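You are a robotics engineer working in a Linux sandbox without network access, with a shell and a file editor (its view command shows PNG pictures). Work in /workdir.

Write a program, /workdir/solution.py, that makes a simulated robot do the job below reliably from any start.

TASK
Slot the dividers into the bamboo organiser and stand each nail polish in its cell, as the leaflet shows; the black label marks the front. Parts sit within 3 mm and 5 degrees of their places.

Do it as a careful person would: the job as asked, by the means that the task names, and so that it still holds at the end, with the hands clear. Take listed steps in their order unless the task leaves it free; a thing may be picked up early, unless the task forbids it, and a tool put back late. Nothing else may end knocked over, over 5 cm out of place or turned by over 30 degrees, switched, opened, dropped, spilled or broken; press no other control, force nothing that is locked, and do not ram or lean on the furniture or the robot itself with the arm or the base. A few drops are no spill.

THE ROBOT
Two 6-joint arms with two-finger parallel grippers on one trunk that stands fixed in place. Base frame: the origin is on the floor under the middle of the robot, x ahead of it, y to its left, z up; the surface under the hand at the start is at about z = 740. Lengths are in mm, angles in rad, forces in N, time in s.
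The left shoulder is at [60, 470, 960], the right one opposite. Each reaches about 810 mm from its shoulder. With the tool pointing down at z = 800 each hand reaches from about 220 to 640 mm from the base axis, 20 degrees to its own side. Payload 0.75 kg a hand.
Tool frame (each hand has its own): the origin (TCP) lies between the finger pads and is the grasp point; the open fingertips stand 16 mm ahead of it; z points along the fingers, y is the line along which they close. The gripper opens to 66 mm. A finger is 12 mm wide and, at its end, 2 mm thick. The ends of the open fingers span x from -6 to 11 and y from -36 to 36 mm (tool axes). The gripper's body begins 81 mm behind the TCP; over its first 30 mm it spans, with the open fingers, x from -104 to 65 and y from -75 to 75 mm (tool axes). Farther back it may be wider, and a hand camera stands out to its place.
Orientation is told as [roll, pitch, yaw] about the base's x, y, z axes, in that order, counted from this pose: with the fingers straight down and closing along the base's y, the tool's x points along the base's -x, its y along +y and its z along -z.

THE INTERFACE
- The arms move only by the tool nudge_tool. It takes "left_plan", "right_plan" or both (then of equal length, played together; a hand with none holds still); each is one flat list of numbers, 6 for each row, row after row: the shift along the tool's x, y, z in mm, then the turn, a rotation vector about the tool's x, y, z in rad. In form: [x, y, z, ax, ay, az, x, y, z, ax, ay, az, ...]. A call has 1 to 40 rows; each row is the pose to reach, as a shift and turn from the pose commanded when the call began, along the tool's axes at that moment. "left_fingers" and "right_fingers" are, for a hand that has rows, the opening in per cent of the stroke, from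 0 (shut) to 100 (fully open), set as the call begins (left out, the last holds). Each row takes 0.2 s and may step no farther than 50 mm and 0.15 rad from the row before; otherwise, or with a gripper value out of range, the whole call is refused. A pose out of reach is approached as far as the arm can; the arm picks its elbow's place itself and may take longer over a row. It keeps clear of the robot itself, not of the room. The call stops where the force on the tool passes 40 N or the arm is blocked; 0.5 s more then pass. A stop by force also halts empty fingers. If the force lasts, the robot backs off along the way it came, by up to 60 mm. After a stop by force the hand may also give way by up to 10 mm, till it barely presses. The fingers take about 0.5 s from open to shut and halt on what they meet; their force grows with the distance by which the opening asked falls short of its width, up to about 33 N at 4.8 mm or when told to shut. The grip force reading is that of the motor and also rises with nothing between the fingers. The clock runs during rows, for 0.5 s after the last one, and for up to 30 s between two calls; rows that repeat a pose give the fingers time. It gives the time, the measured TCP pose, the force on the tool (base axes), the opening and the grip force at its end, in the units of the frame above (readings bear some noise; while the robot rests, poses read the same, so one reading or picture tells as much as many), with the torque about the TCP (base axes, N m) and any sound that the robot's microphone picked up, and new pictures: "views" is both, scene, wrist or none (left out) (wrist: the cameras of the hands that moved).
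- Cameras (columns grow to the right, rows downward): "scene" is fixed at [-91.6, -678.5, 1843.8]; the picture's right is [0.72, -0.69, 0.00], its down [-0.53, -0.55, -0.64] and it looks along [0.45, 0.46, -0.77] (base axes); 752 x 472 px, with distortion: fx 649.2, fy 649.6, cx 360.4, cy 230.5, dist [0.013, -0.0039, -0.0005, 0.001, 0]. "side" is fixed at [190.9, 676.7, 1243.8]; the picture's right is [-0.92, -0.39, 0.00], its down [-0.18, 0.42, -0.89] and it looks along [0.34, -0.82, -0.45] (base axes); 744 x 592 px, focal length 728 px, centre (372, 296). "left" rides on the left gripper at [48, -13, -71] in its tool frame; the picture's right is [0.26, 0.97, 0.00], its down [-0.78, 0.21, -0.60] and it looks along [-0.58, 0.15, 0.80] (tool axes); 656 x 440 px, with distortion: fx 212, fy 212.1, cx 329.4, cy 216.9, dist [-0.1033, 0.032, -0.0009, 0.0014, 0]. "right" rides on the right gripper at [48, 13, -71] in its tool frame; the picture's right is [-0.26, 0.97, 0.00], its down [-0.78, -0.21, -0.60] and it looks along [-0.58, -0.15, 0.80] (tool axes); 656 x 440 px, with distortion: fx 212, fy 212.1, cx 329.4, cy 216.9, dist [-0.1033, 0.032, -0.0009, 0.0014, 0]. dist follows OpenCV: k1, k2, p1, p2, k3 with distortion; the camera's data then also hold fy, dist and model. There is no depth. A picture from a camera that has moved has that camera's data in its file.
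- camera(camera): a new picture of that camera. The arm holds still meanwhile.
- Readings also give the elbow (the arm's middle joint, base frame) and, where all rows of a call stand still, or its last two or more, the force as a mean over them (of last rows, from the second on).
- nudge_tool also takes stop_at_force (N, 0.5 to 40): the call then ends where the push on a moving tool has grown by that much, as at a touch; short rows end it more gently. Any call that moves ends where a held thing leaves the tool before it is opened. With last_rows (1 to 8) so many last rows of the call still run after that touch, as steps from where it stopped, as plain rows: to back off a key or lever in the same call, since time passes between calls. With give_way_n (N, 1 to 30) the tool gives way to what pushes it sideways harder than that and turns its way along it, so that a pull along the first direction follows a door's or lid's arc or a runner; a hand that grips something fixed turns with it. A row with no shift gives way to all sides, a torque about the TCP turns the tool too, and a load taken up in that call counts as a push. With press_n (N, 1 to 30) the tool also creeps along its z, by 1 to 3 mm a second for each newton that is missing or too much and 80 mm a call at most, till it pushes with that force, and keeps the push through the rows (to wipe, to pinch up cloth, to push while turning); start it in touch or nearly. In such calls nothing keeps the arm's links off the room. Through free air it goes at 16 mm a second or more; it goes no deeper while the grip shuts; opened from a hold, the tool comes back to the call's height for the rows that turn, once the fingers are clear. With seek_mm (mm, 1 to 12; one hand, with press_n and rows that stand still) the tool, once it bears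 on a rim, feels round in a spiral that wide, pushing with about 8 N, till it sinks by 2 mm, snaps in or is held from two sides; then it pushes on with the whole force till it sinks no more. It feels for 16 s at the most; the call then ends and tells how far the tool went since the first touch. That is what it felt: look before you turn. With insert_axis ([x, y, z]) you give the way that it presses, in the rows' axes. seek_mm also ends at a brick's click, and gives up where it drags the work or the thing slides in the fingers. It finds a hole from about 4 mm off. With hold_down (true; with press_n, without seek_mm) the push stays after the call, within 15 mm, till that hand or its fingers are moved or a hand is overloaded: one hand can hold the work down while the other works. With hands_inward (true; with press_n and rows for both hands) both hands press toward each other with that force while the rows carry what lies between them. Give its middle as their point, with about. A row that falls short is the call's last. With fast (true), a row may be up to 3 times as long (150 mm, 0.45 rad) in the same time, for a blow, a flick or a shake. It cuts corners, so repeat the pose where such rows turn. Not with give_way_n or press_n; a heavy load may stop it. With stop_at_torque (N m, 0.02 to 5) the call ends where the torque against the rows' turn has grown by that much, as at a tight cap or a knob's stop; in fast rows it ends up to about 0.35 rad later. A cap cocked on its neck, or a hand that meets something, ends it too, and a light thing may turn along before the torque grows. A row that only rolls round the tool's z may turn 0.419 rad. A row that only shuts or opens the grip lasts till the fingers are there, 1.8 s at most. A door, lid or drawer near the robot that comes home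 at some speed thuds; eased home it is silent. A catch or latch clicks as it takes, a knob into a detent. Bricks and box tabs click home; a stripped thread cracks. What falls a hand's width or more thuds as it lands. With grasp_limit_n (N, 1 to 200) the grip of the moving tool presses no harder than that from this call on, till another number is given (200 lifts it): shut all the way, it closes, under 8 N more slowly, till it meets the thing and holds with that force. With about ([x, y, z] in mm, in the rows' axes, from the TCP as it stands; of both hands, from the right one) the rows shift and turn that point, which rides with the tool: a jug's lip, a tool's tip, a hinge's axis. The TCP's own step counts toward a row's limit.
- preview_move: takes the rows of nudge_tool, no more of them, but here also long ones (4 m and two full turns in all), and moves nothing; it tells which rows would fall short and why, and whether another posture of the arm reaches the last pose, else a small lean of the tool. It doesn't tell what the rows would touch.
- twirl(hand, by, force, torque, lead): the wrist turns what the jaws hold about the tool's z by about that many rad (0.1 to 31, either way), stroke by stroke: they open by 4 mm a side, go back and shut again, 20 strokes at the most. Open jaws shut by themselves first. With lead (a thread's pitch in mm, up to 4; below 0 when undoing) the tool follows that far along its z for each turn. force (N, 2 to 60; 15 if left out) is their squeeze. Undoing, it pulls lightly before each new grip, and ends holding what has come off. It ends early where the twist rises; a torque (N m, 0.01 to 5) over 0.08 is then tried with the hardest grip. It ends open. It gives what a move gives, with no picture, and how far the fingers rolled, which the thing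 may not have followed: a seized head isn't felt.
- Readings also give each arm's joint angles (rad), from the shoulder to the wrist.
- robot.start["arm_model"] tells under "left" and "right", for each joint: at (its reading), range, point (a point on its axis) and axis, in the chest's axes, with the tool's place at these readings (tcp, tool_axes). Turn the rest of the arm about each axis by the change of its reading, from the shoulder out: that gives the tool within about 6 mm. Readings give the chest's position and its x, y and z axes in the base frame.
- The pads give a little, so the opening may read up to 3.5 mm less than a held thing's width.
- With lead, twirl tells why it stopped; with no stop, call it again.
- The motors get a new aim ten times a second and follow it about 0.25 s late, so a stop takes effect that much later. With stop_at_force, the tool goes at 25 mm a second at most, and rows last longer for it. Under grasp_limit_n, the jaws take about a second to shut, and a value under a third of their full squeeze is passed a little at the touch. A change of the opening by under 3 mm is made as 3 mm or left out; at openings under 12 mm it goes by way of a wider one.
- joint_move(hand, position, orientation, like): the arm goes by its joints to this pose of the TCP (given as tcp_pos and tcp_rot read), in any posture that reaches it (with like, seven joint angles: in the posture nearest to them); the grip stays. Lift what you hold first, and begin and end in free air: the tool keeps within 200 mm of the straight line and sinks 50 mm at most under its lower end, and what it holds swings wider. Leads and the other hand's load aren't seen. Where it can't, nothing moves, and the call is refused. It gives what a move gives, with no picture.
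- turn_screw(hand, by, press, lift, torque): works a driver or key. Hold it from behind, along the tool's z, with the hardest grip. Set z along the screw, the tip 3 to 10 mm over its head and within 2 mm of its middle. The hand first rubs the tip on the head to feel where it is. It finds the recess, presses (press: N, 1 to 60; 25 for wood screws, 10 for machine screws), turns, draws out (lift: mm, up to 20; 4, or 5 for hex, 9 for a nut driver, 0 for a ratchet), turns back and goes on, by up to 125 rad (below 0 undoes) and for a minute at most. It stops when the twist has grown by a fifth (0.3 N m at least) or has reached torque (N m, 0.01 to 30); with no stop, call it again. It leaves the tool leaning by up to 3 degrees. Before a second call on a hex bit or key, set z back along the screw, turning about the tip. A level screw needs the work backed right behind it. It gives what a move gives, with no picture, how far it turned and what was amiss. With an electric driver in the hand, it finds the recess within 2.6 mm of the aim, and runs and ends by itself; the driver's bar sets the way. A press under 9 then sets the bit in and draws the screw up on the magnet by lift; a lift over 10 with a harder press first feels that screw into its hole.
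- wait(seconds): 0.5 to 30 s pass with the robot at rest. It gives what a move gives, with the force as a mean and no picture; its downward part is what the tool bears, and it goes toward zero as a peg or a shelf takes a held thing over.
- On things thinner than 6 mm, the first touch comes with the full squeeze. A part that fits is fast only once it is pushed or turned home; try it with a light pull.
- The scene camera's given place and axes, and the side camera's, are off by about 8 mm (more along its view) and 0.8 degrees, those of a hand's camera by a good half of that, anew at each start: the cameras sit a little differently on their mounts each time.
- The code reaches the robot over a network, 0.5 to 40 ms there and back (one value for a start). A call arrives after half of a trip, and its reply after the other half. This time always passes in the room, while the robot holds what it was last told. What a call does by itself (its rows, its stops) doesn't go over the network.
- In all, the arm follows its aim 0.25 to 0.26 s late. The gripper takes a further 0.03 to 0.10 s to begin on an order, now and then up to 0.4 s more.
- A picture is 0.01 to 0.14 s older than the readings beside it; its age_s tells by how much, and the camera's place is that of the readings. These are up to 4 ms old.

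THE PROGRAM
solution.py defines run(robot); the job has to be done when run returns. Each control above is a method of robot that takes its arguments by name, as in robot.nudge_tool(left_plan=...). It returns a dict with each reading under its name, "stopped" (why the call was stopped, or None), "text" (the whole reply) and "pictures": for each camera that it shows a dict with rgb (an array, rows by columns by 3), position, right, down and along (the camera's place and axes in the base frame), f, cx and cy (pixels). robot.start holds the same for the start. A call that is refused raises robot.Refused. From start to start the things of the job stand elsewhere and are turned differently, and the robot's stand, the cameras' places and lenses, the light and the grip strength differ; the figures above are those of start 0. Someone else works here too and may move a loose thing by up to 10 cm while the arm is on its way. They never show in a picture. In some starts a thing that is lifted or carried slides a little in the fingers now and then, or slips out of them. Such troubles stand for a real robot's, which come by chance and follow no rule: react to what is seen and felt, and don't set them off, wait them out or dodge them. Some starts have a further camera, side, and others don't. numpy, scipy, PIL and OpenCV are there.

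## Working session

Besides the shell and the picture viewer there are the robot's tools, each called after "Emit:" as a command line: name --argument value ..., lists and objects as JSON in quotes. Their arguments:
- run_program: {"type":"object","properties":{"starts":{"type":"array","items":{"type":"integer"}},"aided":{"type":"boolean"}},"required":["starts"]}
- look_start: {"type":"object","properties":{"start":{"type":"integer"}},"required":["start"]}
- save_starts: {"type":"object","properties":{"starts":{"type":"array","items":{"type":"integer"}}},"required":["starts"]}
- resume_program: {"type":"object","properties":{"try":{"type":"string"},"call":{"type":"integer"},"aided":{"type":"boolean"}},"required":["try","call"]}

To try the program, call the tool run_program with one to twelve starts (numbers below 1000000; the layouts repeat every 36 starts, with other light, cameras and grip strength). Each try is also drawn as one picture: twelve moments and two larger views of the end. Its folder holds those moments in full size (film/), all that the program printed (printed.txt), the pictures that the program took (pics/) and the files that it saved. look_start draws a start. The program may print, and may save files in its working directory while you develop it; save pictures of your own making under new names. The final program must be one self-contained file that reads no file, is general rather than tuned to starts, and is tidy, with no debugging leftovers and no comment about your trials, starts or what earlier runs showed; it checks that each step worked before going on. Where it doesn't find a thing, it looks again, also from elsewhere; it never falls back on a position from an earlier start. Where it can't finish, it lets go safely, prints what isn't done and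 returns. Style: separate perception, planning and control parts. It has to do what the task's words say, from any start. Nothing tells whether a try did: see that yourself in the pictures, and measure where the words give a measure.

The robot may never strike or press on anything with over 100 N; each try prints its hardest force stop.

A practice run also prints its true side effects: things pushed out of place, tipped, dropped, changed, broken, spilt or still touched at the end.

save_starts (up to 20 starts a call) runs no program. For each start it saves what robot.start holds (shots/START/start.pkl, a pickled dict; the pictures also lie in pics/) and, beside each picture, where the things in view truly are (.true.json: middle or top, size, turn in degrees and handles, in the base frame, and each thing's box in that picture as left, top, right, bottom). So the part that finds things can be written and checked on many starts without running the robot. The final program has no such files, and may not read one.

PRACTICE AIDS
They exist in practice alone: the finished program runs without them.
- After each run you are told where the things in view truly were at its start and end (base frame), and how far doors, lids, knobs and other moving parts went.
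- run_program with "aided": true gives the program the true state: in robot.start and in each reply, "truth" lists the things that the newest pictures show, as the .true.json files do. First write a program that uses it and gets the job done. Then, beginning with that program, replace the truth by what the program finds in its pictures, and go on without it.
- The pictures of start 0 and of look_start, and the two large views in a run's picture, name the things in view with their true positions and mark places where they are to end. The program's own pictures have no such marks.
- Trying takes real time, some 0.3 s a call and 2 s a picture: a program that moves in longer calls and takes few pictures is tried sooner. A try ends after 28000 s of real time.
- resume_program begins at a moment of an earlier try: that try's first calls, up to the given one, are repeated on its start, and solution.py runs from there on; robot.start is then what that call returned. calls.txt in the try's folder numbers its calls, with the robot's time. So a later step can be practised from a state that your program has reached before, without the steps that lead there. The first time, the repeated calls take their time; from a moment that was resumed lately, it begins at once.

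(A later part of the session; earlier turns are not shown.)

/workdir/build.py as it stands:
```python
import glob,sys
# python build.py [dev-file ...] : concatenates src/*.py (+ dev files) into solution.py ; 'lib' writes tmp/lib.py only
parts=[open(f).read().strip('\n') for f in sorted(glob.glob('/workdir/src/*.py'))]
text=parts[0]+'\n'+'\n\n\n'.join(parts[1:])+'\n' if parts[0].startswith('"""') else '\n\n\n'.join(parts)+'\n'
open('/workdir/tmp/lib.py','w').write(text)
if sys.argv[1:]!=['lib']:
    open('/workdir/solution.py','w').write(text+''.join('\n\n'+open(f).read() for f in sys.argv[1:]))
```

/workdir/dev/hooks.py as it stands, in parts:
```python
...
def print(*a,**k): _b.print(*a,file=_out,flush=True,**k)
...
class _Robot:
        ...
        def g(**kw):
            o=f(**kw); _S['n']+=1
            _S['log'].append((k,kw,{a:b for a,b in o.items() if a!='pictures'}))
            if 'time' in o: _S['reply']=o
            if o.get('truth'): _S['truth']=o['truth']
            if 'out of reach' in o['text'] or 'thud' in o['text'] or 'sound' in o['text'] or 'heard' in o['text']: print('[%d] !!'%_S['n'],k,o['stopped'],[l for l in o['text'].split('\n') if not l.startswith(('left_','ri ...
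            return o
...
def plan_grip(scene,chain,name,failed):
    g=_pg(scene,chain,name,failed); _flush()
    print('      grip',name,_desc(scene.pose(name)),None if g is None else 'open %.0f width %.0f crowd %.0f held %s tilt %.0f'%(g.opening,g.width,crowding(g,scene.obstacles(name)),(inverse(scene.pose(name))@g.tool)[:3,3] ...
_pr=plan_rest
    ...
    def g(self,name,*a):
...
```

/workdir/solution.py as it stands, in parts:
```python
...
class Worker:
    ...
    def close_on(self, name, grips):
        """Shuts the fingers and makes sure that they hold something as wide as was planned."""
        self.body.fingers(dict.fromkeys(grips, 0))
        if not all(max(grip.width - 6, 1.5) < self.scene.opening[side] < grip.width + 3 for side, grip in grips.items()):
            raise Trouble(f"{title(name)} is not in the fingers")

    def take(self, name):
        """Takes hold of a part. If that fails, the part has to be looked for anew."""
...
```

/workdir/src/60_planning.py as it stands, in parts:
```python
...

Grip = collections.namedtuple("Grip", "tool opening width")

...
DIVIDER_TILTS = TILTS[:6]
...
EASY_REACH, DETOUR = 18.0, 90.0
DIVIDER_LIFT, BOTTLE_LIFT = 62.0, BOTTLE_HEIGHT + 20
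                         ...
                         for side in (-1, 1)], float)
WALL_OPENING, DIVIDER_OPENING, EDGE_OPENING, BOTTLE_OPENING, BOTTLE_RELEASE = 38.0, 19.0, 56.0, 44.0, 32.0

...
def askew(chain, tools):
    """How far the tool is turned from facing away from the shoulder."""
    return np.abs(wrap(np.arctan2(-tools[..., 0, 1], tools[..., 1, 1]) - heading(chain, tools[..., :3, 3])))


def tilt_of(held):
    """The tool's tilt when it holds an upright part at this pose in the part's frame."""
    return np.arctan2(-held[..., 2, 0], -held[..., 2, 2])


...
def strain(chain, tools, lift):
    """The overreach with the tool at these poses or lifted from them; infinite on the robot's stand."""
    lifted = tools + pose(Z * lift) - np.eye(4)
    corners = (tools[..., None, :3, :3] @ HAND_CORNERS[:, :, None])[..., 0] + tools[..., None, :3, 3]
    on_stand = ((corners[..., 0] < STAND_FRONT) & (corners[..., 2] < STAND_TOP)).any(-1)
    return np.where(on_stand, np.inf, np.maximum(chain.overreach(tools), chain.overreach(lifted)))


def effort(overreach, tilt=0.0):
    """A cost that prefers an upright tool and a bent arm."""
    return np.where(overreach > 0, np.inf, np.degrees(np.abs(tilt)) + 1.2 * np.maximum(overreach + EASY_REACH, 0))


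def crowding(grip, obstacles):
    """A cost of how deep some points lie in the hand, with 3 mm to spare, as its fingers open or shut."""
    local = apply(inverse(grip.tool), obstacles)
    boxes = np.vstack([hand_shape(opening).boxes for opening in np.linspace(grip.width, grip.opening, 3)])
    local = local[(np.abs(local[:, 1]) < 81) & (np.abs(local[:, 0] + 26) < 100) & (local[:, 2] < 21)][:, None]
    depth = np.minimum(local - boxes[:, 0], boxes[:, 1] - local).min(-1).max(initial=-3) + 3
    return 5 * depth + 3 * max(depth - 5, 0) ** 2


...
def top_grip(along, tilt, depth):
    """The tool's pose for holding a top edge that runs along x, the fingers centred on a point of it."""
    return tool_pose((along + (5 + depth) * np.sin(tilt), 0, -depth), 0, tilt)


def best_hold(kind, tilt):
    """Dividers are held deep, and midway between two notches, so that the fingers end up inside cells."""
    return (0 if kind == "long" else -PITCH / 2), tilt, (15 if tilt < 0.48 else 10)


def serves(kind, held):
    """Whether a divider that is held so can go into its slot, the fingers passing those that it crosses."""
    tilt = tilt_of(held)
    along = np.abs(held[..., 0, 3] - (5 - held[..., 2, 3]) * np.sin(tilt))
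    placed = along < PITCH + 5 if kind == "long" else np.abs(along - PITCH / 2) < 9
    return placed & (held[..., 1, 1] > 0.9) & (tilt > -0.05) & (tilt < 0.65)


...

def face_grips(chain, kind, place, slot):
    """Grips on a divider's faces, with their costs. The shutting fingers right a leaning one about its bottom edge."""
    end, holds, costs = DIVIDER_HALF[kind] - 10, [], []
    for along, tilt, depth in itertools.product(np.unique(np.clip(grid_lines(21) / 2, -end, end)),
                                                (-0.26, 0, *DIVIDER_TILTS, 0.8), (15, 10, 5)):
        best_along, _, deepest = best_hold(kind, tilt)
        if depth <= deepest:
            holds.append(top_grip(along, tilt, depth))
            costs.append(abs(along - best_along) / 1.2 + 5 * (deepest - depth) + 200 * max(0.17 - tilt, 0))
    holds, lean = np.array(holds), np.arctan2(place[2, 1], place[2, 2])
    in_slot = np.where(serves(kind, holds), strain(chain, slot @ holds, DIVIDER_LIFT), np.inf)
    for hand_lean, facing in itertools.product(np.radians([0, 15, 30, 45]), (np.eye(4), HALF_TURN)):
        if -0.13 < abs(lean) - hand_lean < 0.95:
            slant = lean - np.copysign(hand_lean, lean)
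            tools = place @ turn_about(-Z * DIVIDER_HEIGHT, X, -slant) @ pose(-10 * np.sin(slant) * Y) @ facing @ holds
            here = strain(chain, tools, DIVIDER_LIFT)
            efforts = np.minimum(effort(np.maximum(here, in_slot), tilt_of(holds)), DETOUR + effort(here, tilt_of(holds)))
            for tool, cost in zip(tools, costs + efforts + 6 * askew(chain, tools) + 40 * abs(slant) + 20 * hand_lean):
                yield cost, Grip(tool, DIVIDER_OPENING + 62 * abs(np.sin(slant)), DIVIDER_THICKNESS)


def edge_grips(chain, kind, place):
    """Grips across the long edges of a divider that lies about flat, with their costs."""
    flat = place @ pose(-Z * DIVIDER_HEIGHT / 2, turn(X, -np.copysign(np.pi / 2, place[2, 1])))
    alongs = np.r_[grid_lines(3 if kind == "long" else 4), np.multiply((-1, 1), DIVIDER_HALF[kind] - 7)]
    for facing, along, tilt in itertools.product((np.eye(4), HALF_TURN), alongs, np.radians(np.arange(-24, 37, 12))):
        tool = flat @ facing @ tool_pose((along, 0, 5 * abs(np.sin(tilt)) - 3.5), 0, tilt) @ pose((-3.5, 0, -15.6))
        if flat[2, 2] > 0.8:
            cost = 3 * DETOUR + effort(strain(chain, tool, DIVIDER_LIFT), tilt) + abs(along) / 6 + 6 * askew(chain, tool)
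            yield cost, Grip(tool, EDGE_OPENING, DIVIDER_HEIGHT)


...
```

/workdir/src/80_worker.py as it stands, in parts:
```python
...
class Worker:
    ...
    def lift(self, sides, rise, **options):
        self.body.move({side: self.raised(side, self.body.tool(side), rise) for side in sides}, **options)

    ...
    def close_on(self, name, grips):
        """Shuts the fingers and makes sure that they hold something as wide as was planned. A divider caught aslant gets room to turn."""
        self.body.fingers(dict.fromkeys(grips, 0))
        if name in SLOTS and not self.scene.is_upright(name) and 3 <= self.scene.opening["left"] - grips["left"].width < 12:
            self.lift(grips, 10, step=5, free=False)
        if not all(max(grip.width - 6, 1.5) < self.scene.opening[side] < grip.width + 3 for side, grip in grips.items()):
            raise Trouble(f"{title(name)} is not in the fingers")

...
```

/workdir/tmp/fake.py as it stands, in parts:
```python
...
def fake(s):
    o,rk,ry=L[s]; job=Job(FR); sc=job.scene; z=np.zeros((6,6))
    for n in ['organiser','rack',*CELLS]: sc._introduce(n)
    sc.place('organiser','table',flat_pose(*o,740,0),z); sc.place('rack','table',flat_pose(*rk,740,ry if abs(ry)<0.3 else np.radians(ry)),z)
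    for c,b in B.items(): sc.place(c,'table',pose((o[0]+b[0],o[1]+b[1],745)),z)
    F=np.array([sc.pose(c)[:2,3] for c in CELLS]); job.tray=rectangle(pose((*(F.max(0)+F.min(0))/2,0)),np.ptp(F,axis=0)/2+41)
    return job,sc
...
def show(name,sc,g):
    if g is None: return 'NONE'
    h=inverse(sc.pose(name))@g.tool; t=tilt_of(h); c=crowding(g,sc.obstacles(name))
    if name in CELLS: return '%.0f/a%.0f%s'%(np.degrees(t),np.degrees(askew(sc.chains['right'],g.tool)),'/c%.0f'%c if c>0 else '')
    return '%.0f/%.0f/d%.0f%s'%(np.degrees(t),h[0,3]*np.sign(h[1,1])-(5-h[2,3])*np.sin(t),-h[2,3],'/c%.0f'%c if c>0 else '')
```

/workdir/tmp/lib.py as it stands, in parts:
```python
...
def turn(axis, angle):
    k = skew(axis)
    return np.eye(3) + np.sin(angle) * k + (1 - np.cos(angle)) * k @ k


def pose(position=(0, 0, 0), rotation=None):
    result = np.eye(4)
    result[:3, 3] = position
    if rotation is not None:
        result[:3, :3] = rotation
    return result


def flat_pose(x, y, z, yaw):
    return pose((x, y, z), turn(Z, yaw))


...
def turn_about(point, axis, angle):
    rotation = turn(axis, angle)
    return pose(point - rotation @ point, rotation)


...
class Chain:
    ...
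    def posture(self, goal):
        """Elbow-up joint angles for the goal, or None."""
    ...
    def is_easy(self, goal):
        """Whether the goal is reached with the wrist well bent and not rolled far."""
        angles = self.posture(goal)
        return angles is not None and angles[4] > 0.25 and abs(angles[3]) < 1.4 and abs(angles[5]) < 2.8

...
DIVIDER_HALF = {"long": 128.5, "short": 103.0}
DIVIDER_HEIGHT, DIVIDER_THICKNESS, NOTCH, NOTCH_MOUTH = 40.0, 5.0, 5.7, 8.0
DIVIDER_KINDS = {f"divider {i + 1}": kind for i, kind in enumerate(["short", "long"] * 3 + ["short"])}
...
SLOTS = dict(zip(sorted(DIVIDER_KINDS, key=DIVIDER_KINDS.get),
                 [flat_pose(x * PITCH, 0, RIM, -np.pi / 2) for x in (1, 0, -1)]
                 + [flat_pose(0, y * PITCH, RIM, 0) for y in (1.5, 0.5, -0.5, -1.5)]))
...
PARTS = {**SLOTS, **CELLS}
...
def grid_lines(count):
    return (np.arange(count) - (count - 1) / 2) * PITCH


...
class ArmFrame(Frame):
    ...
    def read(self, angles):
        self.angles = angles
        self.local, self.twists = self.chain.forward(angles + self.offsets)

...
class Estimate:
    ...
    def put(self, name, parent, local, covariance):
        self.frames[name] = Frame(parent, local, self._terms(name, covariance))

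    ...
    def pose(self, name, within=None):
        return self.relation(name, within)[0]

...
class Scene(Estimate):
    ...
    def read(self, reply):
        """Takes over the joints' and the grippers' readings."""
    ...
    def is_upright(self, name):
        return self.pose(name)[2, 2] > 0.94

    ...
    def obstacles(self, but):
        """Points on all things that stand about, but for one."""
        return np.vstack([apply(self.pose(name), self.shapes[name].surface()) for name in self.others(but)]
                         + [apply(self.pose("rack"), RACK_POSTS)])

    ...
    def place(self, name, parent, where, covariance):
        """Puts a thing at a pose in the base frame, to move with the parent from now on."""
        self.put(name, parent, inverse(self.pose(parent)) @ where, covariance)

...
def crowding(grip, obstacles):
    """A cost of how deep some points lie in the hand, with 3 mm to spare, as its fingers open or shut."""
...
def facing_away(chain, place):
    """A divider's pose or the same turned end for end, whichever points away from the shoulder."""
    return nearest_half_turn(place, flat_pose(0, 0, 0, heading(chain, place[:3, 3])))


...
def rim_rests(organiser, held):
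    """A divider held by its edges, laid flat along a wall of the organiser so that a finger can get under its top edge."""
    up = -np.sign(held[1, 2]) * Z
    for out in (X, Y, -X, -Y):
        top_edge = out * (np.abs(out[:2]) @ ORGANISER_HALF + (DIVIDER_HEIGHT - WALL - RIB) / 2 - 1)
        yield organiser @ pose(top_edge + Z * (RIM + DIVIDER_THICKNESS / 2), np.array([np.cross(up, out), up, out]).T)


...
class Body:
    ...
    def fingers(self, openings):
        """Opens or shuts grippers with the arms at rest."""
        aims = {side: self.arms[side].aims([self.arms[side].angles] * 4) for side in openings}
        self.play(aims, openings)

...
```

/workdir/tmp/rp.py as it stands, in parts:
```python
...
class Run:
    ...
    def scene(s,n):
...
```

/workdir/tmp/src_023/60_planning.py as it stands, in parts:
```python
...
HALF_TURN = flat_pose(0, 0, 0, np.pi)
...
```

```bash
cd /workdir && python - <<'E'
def sub(p,old,new):
    s=open(p).read(); assert old in s,(p,old); open(p,'w').write(s.replace(old,new))
p='src/60_planning.py'
s=open(p).read()
a=s.index('def face_grips'); b=s.index('def edge_grips')
s=s[:a]+'''def lies_flat(place):
    return abs(place[2, 1]) > 0.97


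def pinching(place, slant):
    """For fingers that lean less than a divider by slant: the pose they are centred on, their opening and their rise.

    They right the divider about its bottom edge as they shut. If it lies flat, one finger first goes under its top edge and raises that.
    """
    if lies_flat(place):
        return place @ pose(rotation=turn(X, -slant)) @ pose(np.sign(slant) * (SCOOP_OPENING / 2 - 6) * Y), SCOOP_OPENING, 26.0
    return place @ turn_about(-Z * DIVIDER_HEIGHT, X, -slant) @ pose(-10 * np.sin(slant) * Y), DIVIDER_OPENING + 62 * abs(np.sin(slant)), 0.0


def face_grips(chain, kind, place, slot):
    """Grips on a divider's faces, with their costs."""
    end, holds, costs = DIVIDER_HALF[kind] - 10, [], []
    for along, tilt, depth in itertools.product(np.unique(np.clip(grid_lines(21) / 2, -end, end)),
                                                (-0.26, 0, *DIVIDER_TILTS, 0.8), (5,) if lies_flat(place) else (15, 10, 5)):
        best_along, _, deepest = best_hold(kind, tilt)
        if depth <= deepest:
            holds.append(top_grip(along, tilt, depth))
            costs.append(abs(along - best_along) / 1.2 + 5 * (deepest - depth) + 200 * max(0.17 - tilt, 0))
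    holds, lean = np.array(holds), np.arctan2(place[2, 1], place[2, 2])
    in_slot = np.where(serves(kind, holds), strain(chain, slot @ holds, DIVIDER_LIFT), np.inf)
    for hand_lean, facing in itertools.product(np.radians([0, 15, 30, 45]), (np.eye(4), HALF_TURN)):
        if -0.13 < abs(lean) - hand_lean < 0.95:
            slant = lean - np.copysign(hand_lean, lean)
            centre, opening, rise = pinching(place, slant)
            tools = centre @ facing @ holds
            here = strain(chain, tools, DIVIDER_LIFT)
            efforts = np.minimum(effort(np.maximum(here, in_slot), tilt_of(holds)), DETOUR + effort(here, tilt_of(holds)))
            for tool, cost in zip(tools, costs + efforts + 6 * askew(chain, tools) + 40 * abs(slant) + 20 * hand_lean):
                yield cost, Grip(tool, opening, DIVIDER_THICKNESS, rise)


'''+s[b:]
open(p,'w').write(s)
sub(p,'''Grip = collections.namedtuple("Grip", "tool opening width")''','''Grip = collections.namedtuple("Grip", "tool opening width rise", defaults=[0.0])''')
sub(p,'''WALL_OPENING, DIVIDER_OPENING, EDGE_OPENING, BOTTLE_OPENING, BOTTLE_RELEASE = 38.0, 19.0, 56.0, 44.0, 32.0''',
'''WALL_OPENING, DIVIDER_OPENING, SCOOP_OPENING, EDGE_OPENING, BOTTLE_OPENING, BOTTLE_RELEASE = 38.0, 19.0, 38.0, 56.0, 44.0, 32.0''')
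sub(p,"np.linspace(grip.width, grip.opening, 3)","np.linspace(grip.opening if grip.rise else grip.width, grip.opening, 3)")
sub(p,"cost = 3 * DETOUR + effort(strain(chain, tool, DIVIDER_LIFT), tilt) + abs(along) / 6","cost = 3 * DETOUR + effort(strain(chain, tool, DIVIDER_LIFT), tilt) + abs(along) / 6")
p='src/80_worker.py'
sub(p,'''        """Shuts the fingers and makes sure that they hold something as wide as was planned. A divider caught aslant gets room to turn."""
        self.body.fingers(dict.fromkeys(grips, 0))
        if name in SLOTS and not self.scene.is_upright(name) and 3 <= self.scene.opening["left"] - grips["left"].width < 12:
            self.lift(grips, 10, step=5, free=False)
''','''        """Shuts the fingers and makes sure that they hold something as wide as was planned."""
        for side, grip in grips.items():
            if grip.rise:
                self.lift([side], grip.rise, step=5, free=False)
        self.body.fingers(dict.fromkeys(grips, 0))
''')
E
python build.py lib; cd tmp; (timeout 550 python t42.py 26 3 > a.txt 2>&1 & timeout 550 python t42.py 2 35 > b.txt 2>&1; wait; cat a.txt b.txt | sed 's/np.float64//g' | cut -c1-200 | awk 'NR%2')
```

```text
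26 [540.0, -140.0] org(328,-88,20) divider 2 | w40 o56 c0 d20 rest flat | w40 o56 c0 d20 rest flat | w40 o56 c0 d20 rest flat | w40 o56 c0 d20 rest flat 4s
26 [540.0, -140.0] org(328,-88,20) divider 6 | w40 o56 c0 d20 rest flat | w40 o56 c0 d20 rest flat | w40 o56 c0 d20 rest flat | w40 o56 c0 d20 rest flat 4s
26 [540.0, -140.0] org(368,-144,-65) divider 1 | w40 o56 c0 d20 rest rim [-125.    0.] | w40 o56 c0 d20 rest rim [-125.    0.] | w40 o56 c0 d20 rest rim [-125.    0.] | w40 o56 c0 d20 rest rim [-125. 
26 [540.0, -140.0] org(368,-144,-65) divider 7 | w40 o56 c0 d20 rest rim [-125.    0.] | w40 o56 c0 d20 rest rim [-125.    0.] | w40 o56 c0 d20 rest rim [-125.    0.] | w40 o56 c0 d20 rest rim [-125. 
3 [(540.0), (-40.0)] org(328,-16,-10) divider 2 | w40 o56 c0 d20 rest rim [  0. 150.] | w5 o38 c0 d17 OK 1s
3 [(540.0), (-40.0)] org(328,-16,-10) divider 6 | w40 o56 c0 d20 rest rim [  0. 150.] | w5 o38 c0 d17 OK 1s
3 [(540.0), (-40.0)] org(328,-16,-10) divider 1 | w40 o56 c0 d20 rest rim [  0. 150.] | w5 o38 c0 d17 OK 1s
3 [(540.0), (-40.0)] org(328,-16,-10) divider 7 | w40 o56 c0 d20 rest rim [  0. 150.] | w5 o38 c0 d17 rest up | w5 o19 c0 d15 OK 2s
2 [590.0, 60.0] org(312,-8,-5) divider 2 | w40 o56 c0 d20 rest rim [ -0. 150.] | w5 o38 c0 d17 rest up | w5 o19 c0 d15 OK 2s
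2 [590.0, 60.0] org(312,-8,-5) divider 6 | w40 o56 c0 d20 rest rim [ -0. 150.] | w5 o38 c0 d17 OK 1s
2 [590.0, 60.0] org(312,-8,-5) divider 1 | w40 o56 c0 d20 rest rim [ -0. 150.] | w40 o56 c0 d20 rest rim [ -0. 150.] | w40 o56 c0 d20 rest rim [ -0. 150.] | w40 o56 c0 d20 rest rim [ -0. 150.] 6s
2 [590.0, 60.0] org(312,-8,-5) divider 7 | w40 o56 c0 d20 rest rim [ -0. 150.] | w40 o56 c0 d20 rest rim [ -0. 150.] | w40 o56 c0 d20 rest rim [ -0. 150.] | w40 o56 c0 d20 rest rim [ -0. 150.] 6s
35 [540.0, 60.0] org(312,-8,-10) divider 2 | w40 o56 c0 d20 rest rim [ -0. 150.] | w5 o38 c0 d17 OK 1s
35 [540.0, 60.0] org(312,-8,-10) divider 6 | w40 o56 c0 d20 rest rim [ -0. 150.] | w5 o38 c0 d17 OK 1s
35 [540.0, 60.0] org(312,-8,-10) divider 1 | w40 o56 c0 d20 rest rim [  0. 150.] | w5 o38 c0 d17 OK 1s
35 [540.0, 60.0] org(312,-8,-10) divider 7 | w40 o56 c0 d20 rest rim [  0. 150.] | w5 o38 c0 d17 rest up | w5 o19 c0 d15 OK 2s
```

```bash
cd /workdir && grep -n "def lies_flat\|def pinching\|grip.rise" src/*.py | head; cd tmp && cat > t46.py <<'E'
from fake import *
z=np.zeros((6,6))
for s,name,org in ((2,'divider 1',(312,-8,-5)),(26,'divider 2',(328,-88,20)),(26,'divider 1',(368,-144,-65))):
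    job,sc=fake(s); ch=sc.chains['left']; sc.place('organiser','table',flat_pose(org[0],org[1],740,np.radians(org[2])),z)
    for n in SLOTS:
        if n==name: break
        sc.put(n,'organiser',PARTS[n],z)
    slot=facing_away(ch,sc.pose('organiser')@SLOTS[name]); obs=sc.obstacles(name)
    held=np.eye(4); held[1,2]=1
    for place in rim_rests(sc.pose('organiser'),held):
        o=sorted((c for c in face_grips(ch,DIVIDER_KINDS[name],place,slot) if np.isfinite(c[0])),key=lambda c:c[0])
        easy=[(c,g) for c,g in o if ch.is_easy(g.tool)]
        best=min(((c+crowding(g,obs),c,g) for c,g in easy[:40]),key=lambda t:t[0],default=None)
        print(s,name,place[:2,3].round(),'reachable',len(o),'easy',len(easy),None if best is None else ('%.0f/%.0f'%best[:2],'tilt %.0f'%np.degrees(np.arcsin(abs(best[2].tool[:3,2]@place[:3,0]))),ch.posture(best[2].tool)[3:].round(2)),
              '' if not o else ('first %.0f'%o[0][0],None if ch.posture(o[0][1].tool) is None else ch.posture(o[0][1].tool)[3:].round(2)))
E
python t46.py
```

```text
src/60_planning.py:55:    boxes = np.vstack([hand_shape(opening).boxes for opening in np.linspace(grip.opening if grip.rise else grip.width, grip.opening, 3)])
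src/60_planning.py:103:def lies_flat(place):
src/60_planning.py:107:def pinching(place, slant):
src/80_worker.py:176:            if grip.rise:
src/80_worker.py:177:                self.lift([side], grip.rise, step=5, free=False)
2 divider 1 [436. -19.] reachable 2 easy 2 ('271/271', 'tilt 46', array([ 1.05,  1.45, -1.14])) ('first 271', array([ 1.05,  1.45, -1.14]))
2 divider 1 [325. 141.] reachable 134 easy 11 ('289/289', 'tilt 0', array([ 1.34,  0.7 , -0.65])) ('first 107', array([-0.05, -0.65,  1.12]))
2 divider 1 [188.   3.] reachable 0 easy 0 None 
2 divider 1 [ 299. -157.] reachable 0 easy 0 None 
26 divider 2 [445. -45.] reachable 30 easy 24 ('201/142', 'tilt 34', array([ 1.05,  1.14, -0.77])) ('first 142', array([ 1.05,  1.14, -0.77]))
26 divider 2 [277.  53.] reachable 108 easy 0 None ('first 112', None)
26 divider 2 [ 211. -131.] reachable 0 easy 0 None 
26 divider 2 [ 379. -229.] reachable 0 easy 0 None 
26 divider 1 [ 421. -257.] reachable 0 easy 0 None 
26 divider 1 [504. -81.] reachable 5 easy 5 ('250/249', 'tilt 46', array([ 1.27,  0.93, -0.88])) ('first 249', array([ 1.27,  0.93, -0.88]))
26 divider 1 [315. -31.] reachable 119 easy 2 ('381/381', 'tilt 15', array([ 1.37,  0.49, -0.03])) ('first 116', None)
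26 divider 1 [ 232. -207.] reachable 0 easy 0 None 
```

```bash
cd /workdir && ls && wc -l src/* && cat dev/opts.json && cat build.py && cat dev/hooks.py
```

```text
build.py
dev
pics
runs
shots
solution.py
src
start0
tmp
     7 src/00_head.py
   216 src/10_geometry.py
   240 src/20_models.py
   316 src/30_vision.py
   103 src/40_estimate.py
   261 src/50_scene.py
   260 src/60_planning.py
   139 src/65_places.py
   210 src/70_control.py
   242 src/80_worker.py
   320 src/90_job.py
  2314 total
{"seek":16,"drop":{"divider 5":[["organiser",-25,-10,105,-10,10,10]],"orange":[["organiser",10,-30,135,40,20,15]],"pink":[["organiser",-40,-70,130,40,20,0]],"yellow":[["base",500,-370,880,10,20,10]],"green":[["organiser",20,-60,160,90,20,0]]}}
import glob,sys
# python build.py [dev-file ...] : concatenates src/*.py (+ dev files) into solution.py ; 'lib' writes tmp/lib.py only
parts=[open(f).read().strip('\n') for f in sorted(glob.glob('/workdir/src/*.py'))]
text=parts[0]+'\n'+'\n\n\n'.join(parts[1:])+'\n' if parts[0].startswith('"""') else '\n\n\n'.join(parts)+'\n'
open('/workdir/tmp/lib.py','w').write(text)
if sys.argv[1:]!=['lib']:
    open('/workdir/solution.py','w').write(text+''.join('\n\n'+open(f).read() for f in sys.argv[1:]))
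# ---- development hooks (not part of the final program)
import pickle as _pk, os as _os, copy as _copy, time as _time, traceback as _tb
np.set_printoptions(precision=2,suppress=True,linewidth=200)
import json as _json, builtins as _b
_OPT=_json.load(open('/workdir/dev/opts.json'))
_out=open('dbg.txt','w')
def print(*a,**k): _b.print(*a,file=_out,flush=True,**k)
_S=dict(n=0,log=[],looks=[],fits=[],truth=None,moves=[])
class _Robot:
    def __init__(s,r): s.r=r; s.start=r.start; s.Refused=r.Refused; _S['reply']=r.start
    def __getattr__(s,k):
        f=getattr(s.r,k)
        def g(**kw):
            o=f(**kw); _S['n']+=1
            _S['log'].append((k,kw,{a:b for a,b in o.items() if a!='pictures'}))
            if 'time' in o: _S['reply']=o
            if o.get('truth'): _S['truth']=o['truth']
            if 'out of reach' in o['text'] or 'thud' in o['text'] or 'sound' in o['text'] or 'heard' in o['text']: print('[%d] !!'%_S['n'],k,o['stopped'],[l for l in o['text'].split('\n') if not l.startswith(('left_','right_','chest','time'))and 'joints allow' not in l])
            return o
        return g
def _versus(names):
    sc=_S.get('scene'); T=_S['truth']; org=[t for t in T or [] if 'organiser' in t['name']]
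    if not org or not sc.knows('organiser'): return ''
    O=flat_pose(*org[0]['centre'][:2],740,np.radians(org[0]['yaw']+90)); out=''
    for n in dict.fromkeys(names):
        if n in('organiser','rack') or not sc.knows(n) or n in sc.lost or (sc.parent(n) in('table','rack') and sc.is_upright(n)): continue
        e=apply(sc.pose(n,'organiser'),Z*(39 if n in CELLS else -20)); w=apply(O,e)
        t=min([t for t in T if ('bottle' in t['name'])==(n in CELLS)],key=lambda t:np.linalg.norm(t['centre']-w))
        out+='| %s true-est %s tilt %s'%(n[:3]+n[-1],(t['centre']-w).round(1),t['tilt'])
    return out
def _flush():
    if _S['fits']:
        v=_S['fits'][0][0]; im=cv2.resize(v.rgb[:,:,::-1].astype(np.uint8),None,fx=1.5,fy=1.5,interpolation=cv2.INTER_CUBIC); txt=''
        for _,name,f in _S['fits']:
            txt+=' %s %.2f/%d s%.1f'%(name[:3]+name[-1],f.share,f.in_view,getattr(f,'surprise',-1))
            for p,g in zip(getattr(f,'pixels',[]),getattr(f,'good',[])): cv2.circle(im,tuple(int(round(16*c)) for c in (p+.5)*1.5-.5),14,(255,0,0) if g else (0,0,255),-1,cv2.LINE_AA,4)
        cv2.putText(im,'%d'%v.n+txt[:110],(5,im.shape[0]-8),0,0.55,(0,255,255),1,cv2.LINE_AA); cv2.imwrite('d%03d.jpg'%v.n,im,[1,88])
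        print('   [%d] %s:%s'%(v.n,v.camera[:5],txt[:150]),_versus([n for _,n,f in _S['fits']]))
    _S['fits']=[]
_fit=Scene.fit
def _fit2(self,view,name):
    f=_fit(self,view,name)
    if _S['fits'] and _S['fits'][0][0] is not view: _flush()
    _S['fits'].append((view,name,f)); return f
Scene.fit=_fit2
_look=Body.look
def _look2(self,cameras):
    _flush(); vs=_look(self,cameras); _S['scene']=self.scene
    sc=_copy.copy(self.scene); sc.frames={k:_copy.copy(f) for k,f in sc.frames.items()}; sc.covariance=sc.covariance.copy()
    for k in ('angles','opening','shapes'): setattr(sc,k,dict(getattr(sc,k)))
    for i,v in enumerate(vs):
        v.n=_S['n']-len(vs)+1+i
        _S['looks'].append((v.n,cameras[i],{k:(dict(vars(f),chain=None),type(f).__name__) for k,f in sc.frames.items()},sc.covariance.astype(np.float32),sc.angles,sc.opening,list(sc.shapes),set(sc.lost)))
    return vs
Body.look=_look2
_follow=Body.follow
def _follow2(self,goals,free=True,**kw):
    _flush(); n0=_S['n']; want={s:self.arms[s].solve(g[-1]) if len(g)<6 else self.arms[s].course(g)[-1] for s,g in goals.items()}; q0={s:self.arms[s].angles for s in goals}
    r=_follow(self,goals,free,**kw)
    for s,g in goals.items():
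        a=self.arms[s]; _S['moves'].append((_S['n'],s,free,q0[s],want[s],a.angles,a.aim,a.way,gap(g[-1],a.tool)))
    return r
Body.follow=_follow2
_mis=Job.misfit
def _mis2(self,name,slot):
    import sys as _s
    _flush(); m=_mis(self,name,slot); print('      %-11s along %.1f side %s up %s F %s'%(_s._getframe(1).f_code.co_name,m[0,0],m[1].round(1),m[2].round(1),_S['reply']['left_ft_force'])); return m
Job.misfit=_mis2
_err=Job.error
def _err2(self,c):
    import sys as _s
    _flush(); m=_err(self,c)
    if m<20: print('      error %s %.1f'%(c,m),(self.scene.pose(c,'organiser')[:3,3]-PARTS[c][:3,3]).round(1))
    return m
Job.error=_err2
def _desc(p): return '%s z-axis %s x-axis %s'%(p[:3,3].round(),p[:3,2].round(2),p[:3,0].round(2))
_pg=plan_grip
def plan_grip(scene,chain,name,failed):
    g=_pg(scene,chain,name,failed); _flush()
    print('      grip',name,_desc(scene.pose(name)),None if g is None else 'open %.0f width %.0f crowd %.0f held %s tilt %.0f'%(g.opening,g.width,crowding(g,scene.obstacles(name)),(inverse(scene.pose(name))@g.tool)[:3,3].round(),np.degrees(tilt_of(inverse(scene.pose(name))@g.tool)))); return g
_pr=plan_rest
def plan_rest(scene,side,outlines):
    r=_pr(scene,side,outlines); _flush(); print('      rest',None if r is None else _desc(r)); return r
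_su=Scene.suspect
def _su2(self,views,name,near):
    r=_su(self,views,name,near); _flush(); print('      suspect',None if r is None else _desc(r)); return r
Scene.suspect=_su2
def _dropper(method):
    f=getattr(Job,method)
    def g(self,name,*a):
        d=_OPT.get('drop',{}).get(name)
        if d:
            frame,x,y,z,yaw,tilt,roll=d.pop(0); side=hand_for(name)
            base=np.eye(4) if frame=='base' else self.scene.pose(frame)
            T=base@pose((x,y,z),turn(Z,np.radians(yaw))@turn(X,np.radians(roll)))@tool_pose((0,0,0),0,np.radians(tilt))
            self.travel({side:shifted(T,Z*30),other_hand(side):lookout_pose(other_hand(side),*LOOKOUTS[-1])},clear=120); self.body.move({side:T})
            print('[%d] INJECTED DROP'%_S['n']); self.body.fingers({side:66}); self.lift([side],70); self.body.fingers({side:0})
        return f(self,name,*a)
    setattr(Job,method,g)
_dropper('hover'); _dropper('put_bottle')
_pa=Job.put_all
def _pa2(self,step,names,last=False):
    names=[n for n in names if n in _OPT.get('only',PARTS)]
    if names: return _pa(self,step,names,last and 'only' not in _OPT)
Job.put_all=_pa2
def _ti(self,*a): Exception.__init__(self,*a); _flush(); print('[%d] TROUBLE'%_S['n'],*a)
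Trouble.__init__=_ti
def _wrap(name):
    f=getattr(Job,name)
    def g(self,*a,**k):
        _flush(); print('[%d] t=%.0f %s'%(_S['n'],_S['reply']['time'],name),*[x for x in a if isinstance(x,str) or isinstance(x,list) and len(x)<4])
        _S[name]=_S.get(name,0)+1
        if _S[name]>_OPT.get(name,99): raise SystemError('dev stop')
        try: return f(self,*a,**k)
        finally: _flush()
    setattr(Job,name,g)
for _n in ('survey','slide','set_down','push_home','take','hover','put_bottle','search','seek','inspect','withdraw'):
    if hasattr(Job,_n): _wrap(_n)
_run=run
def run(robot):
    global _OPT
    if isinstance(_OPT,list):
        _k=int(open('/workdir/dev/counter').read()); open('/workdir/dev/counter','w').write(str(_k+1)); _OPT=_OPT[_k%len(_OPT)]
    print('OPT',_OPT); t=_time.time(); c=_time.process_time()
    try: _run(_Robot(robot))
    except Exception: print(_tb.format_exc())
    _flush(); print('calls',_S['n'],'looks',len(_S['looks']),'real %.0f cpu %.0f'%(_time.time()-t,_time.process_time()-c))
    _b.print(''.join(l[:110].rstrip()+'\n' for l in open('dbg.txt').readlines() if 'TROUBLE' in l or 'Error' in l or 'INJECT' in l or l.startswith(('calls','Stopped','The ')))[-1200:])
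    _pk.dump(dict(start={k:v for k,v in robot.start.items() if k!='pictures'},log=_S['log'],looks=_S['looks'],moves=_S['moves']),open('log.pkl','wb'))
```

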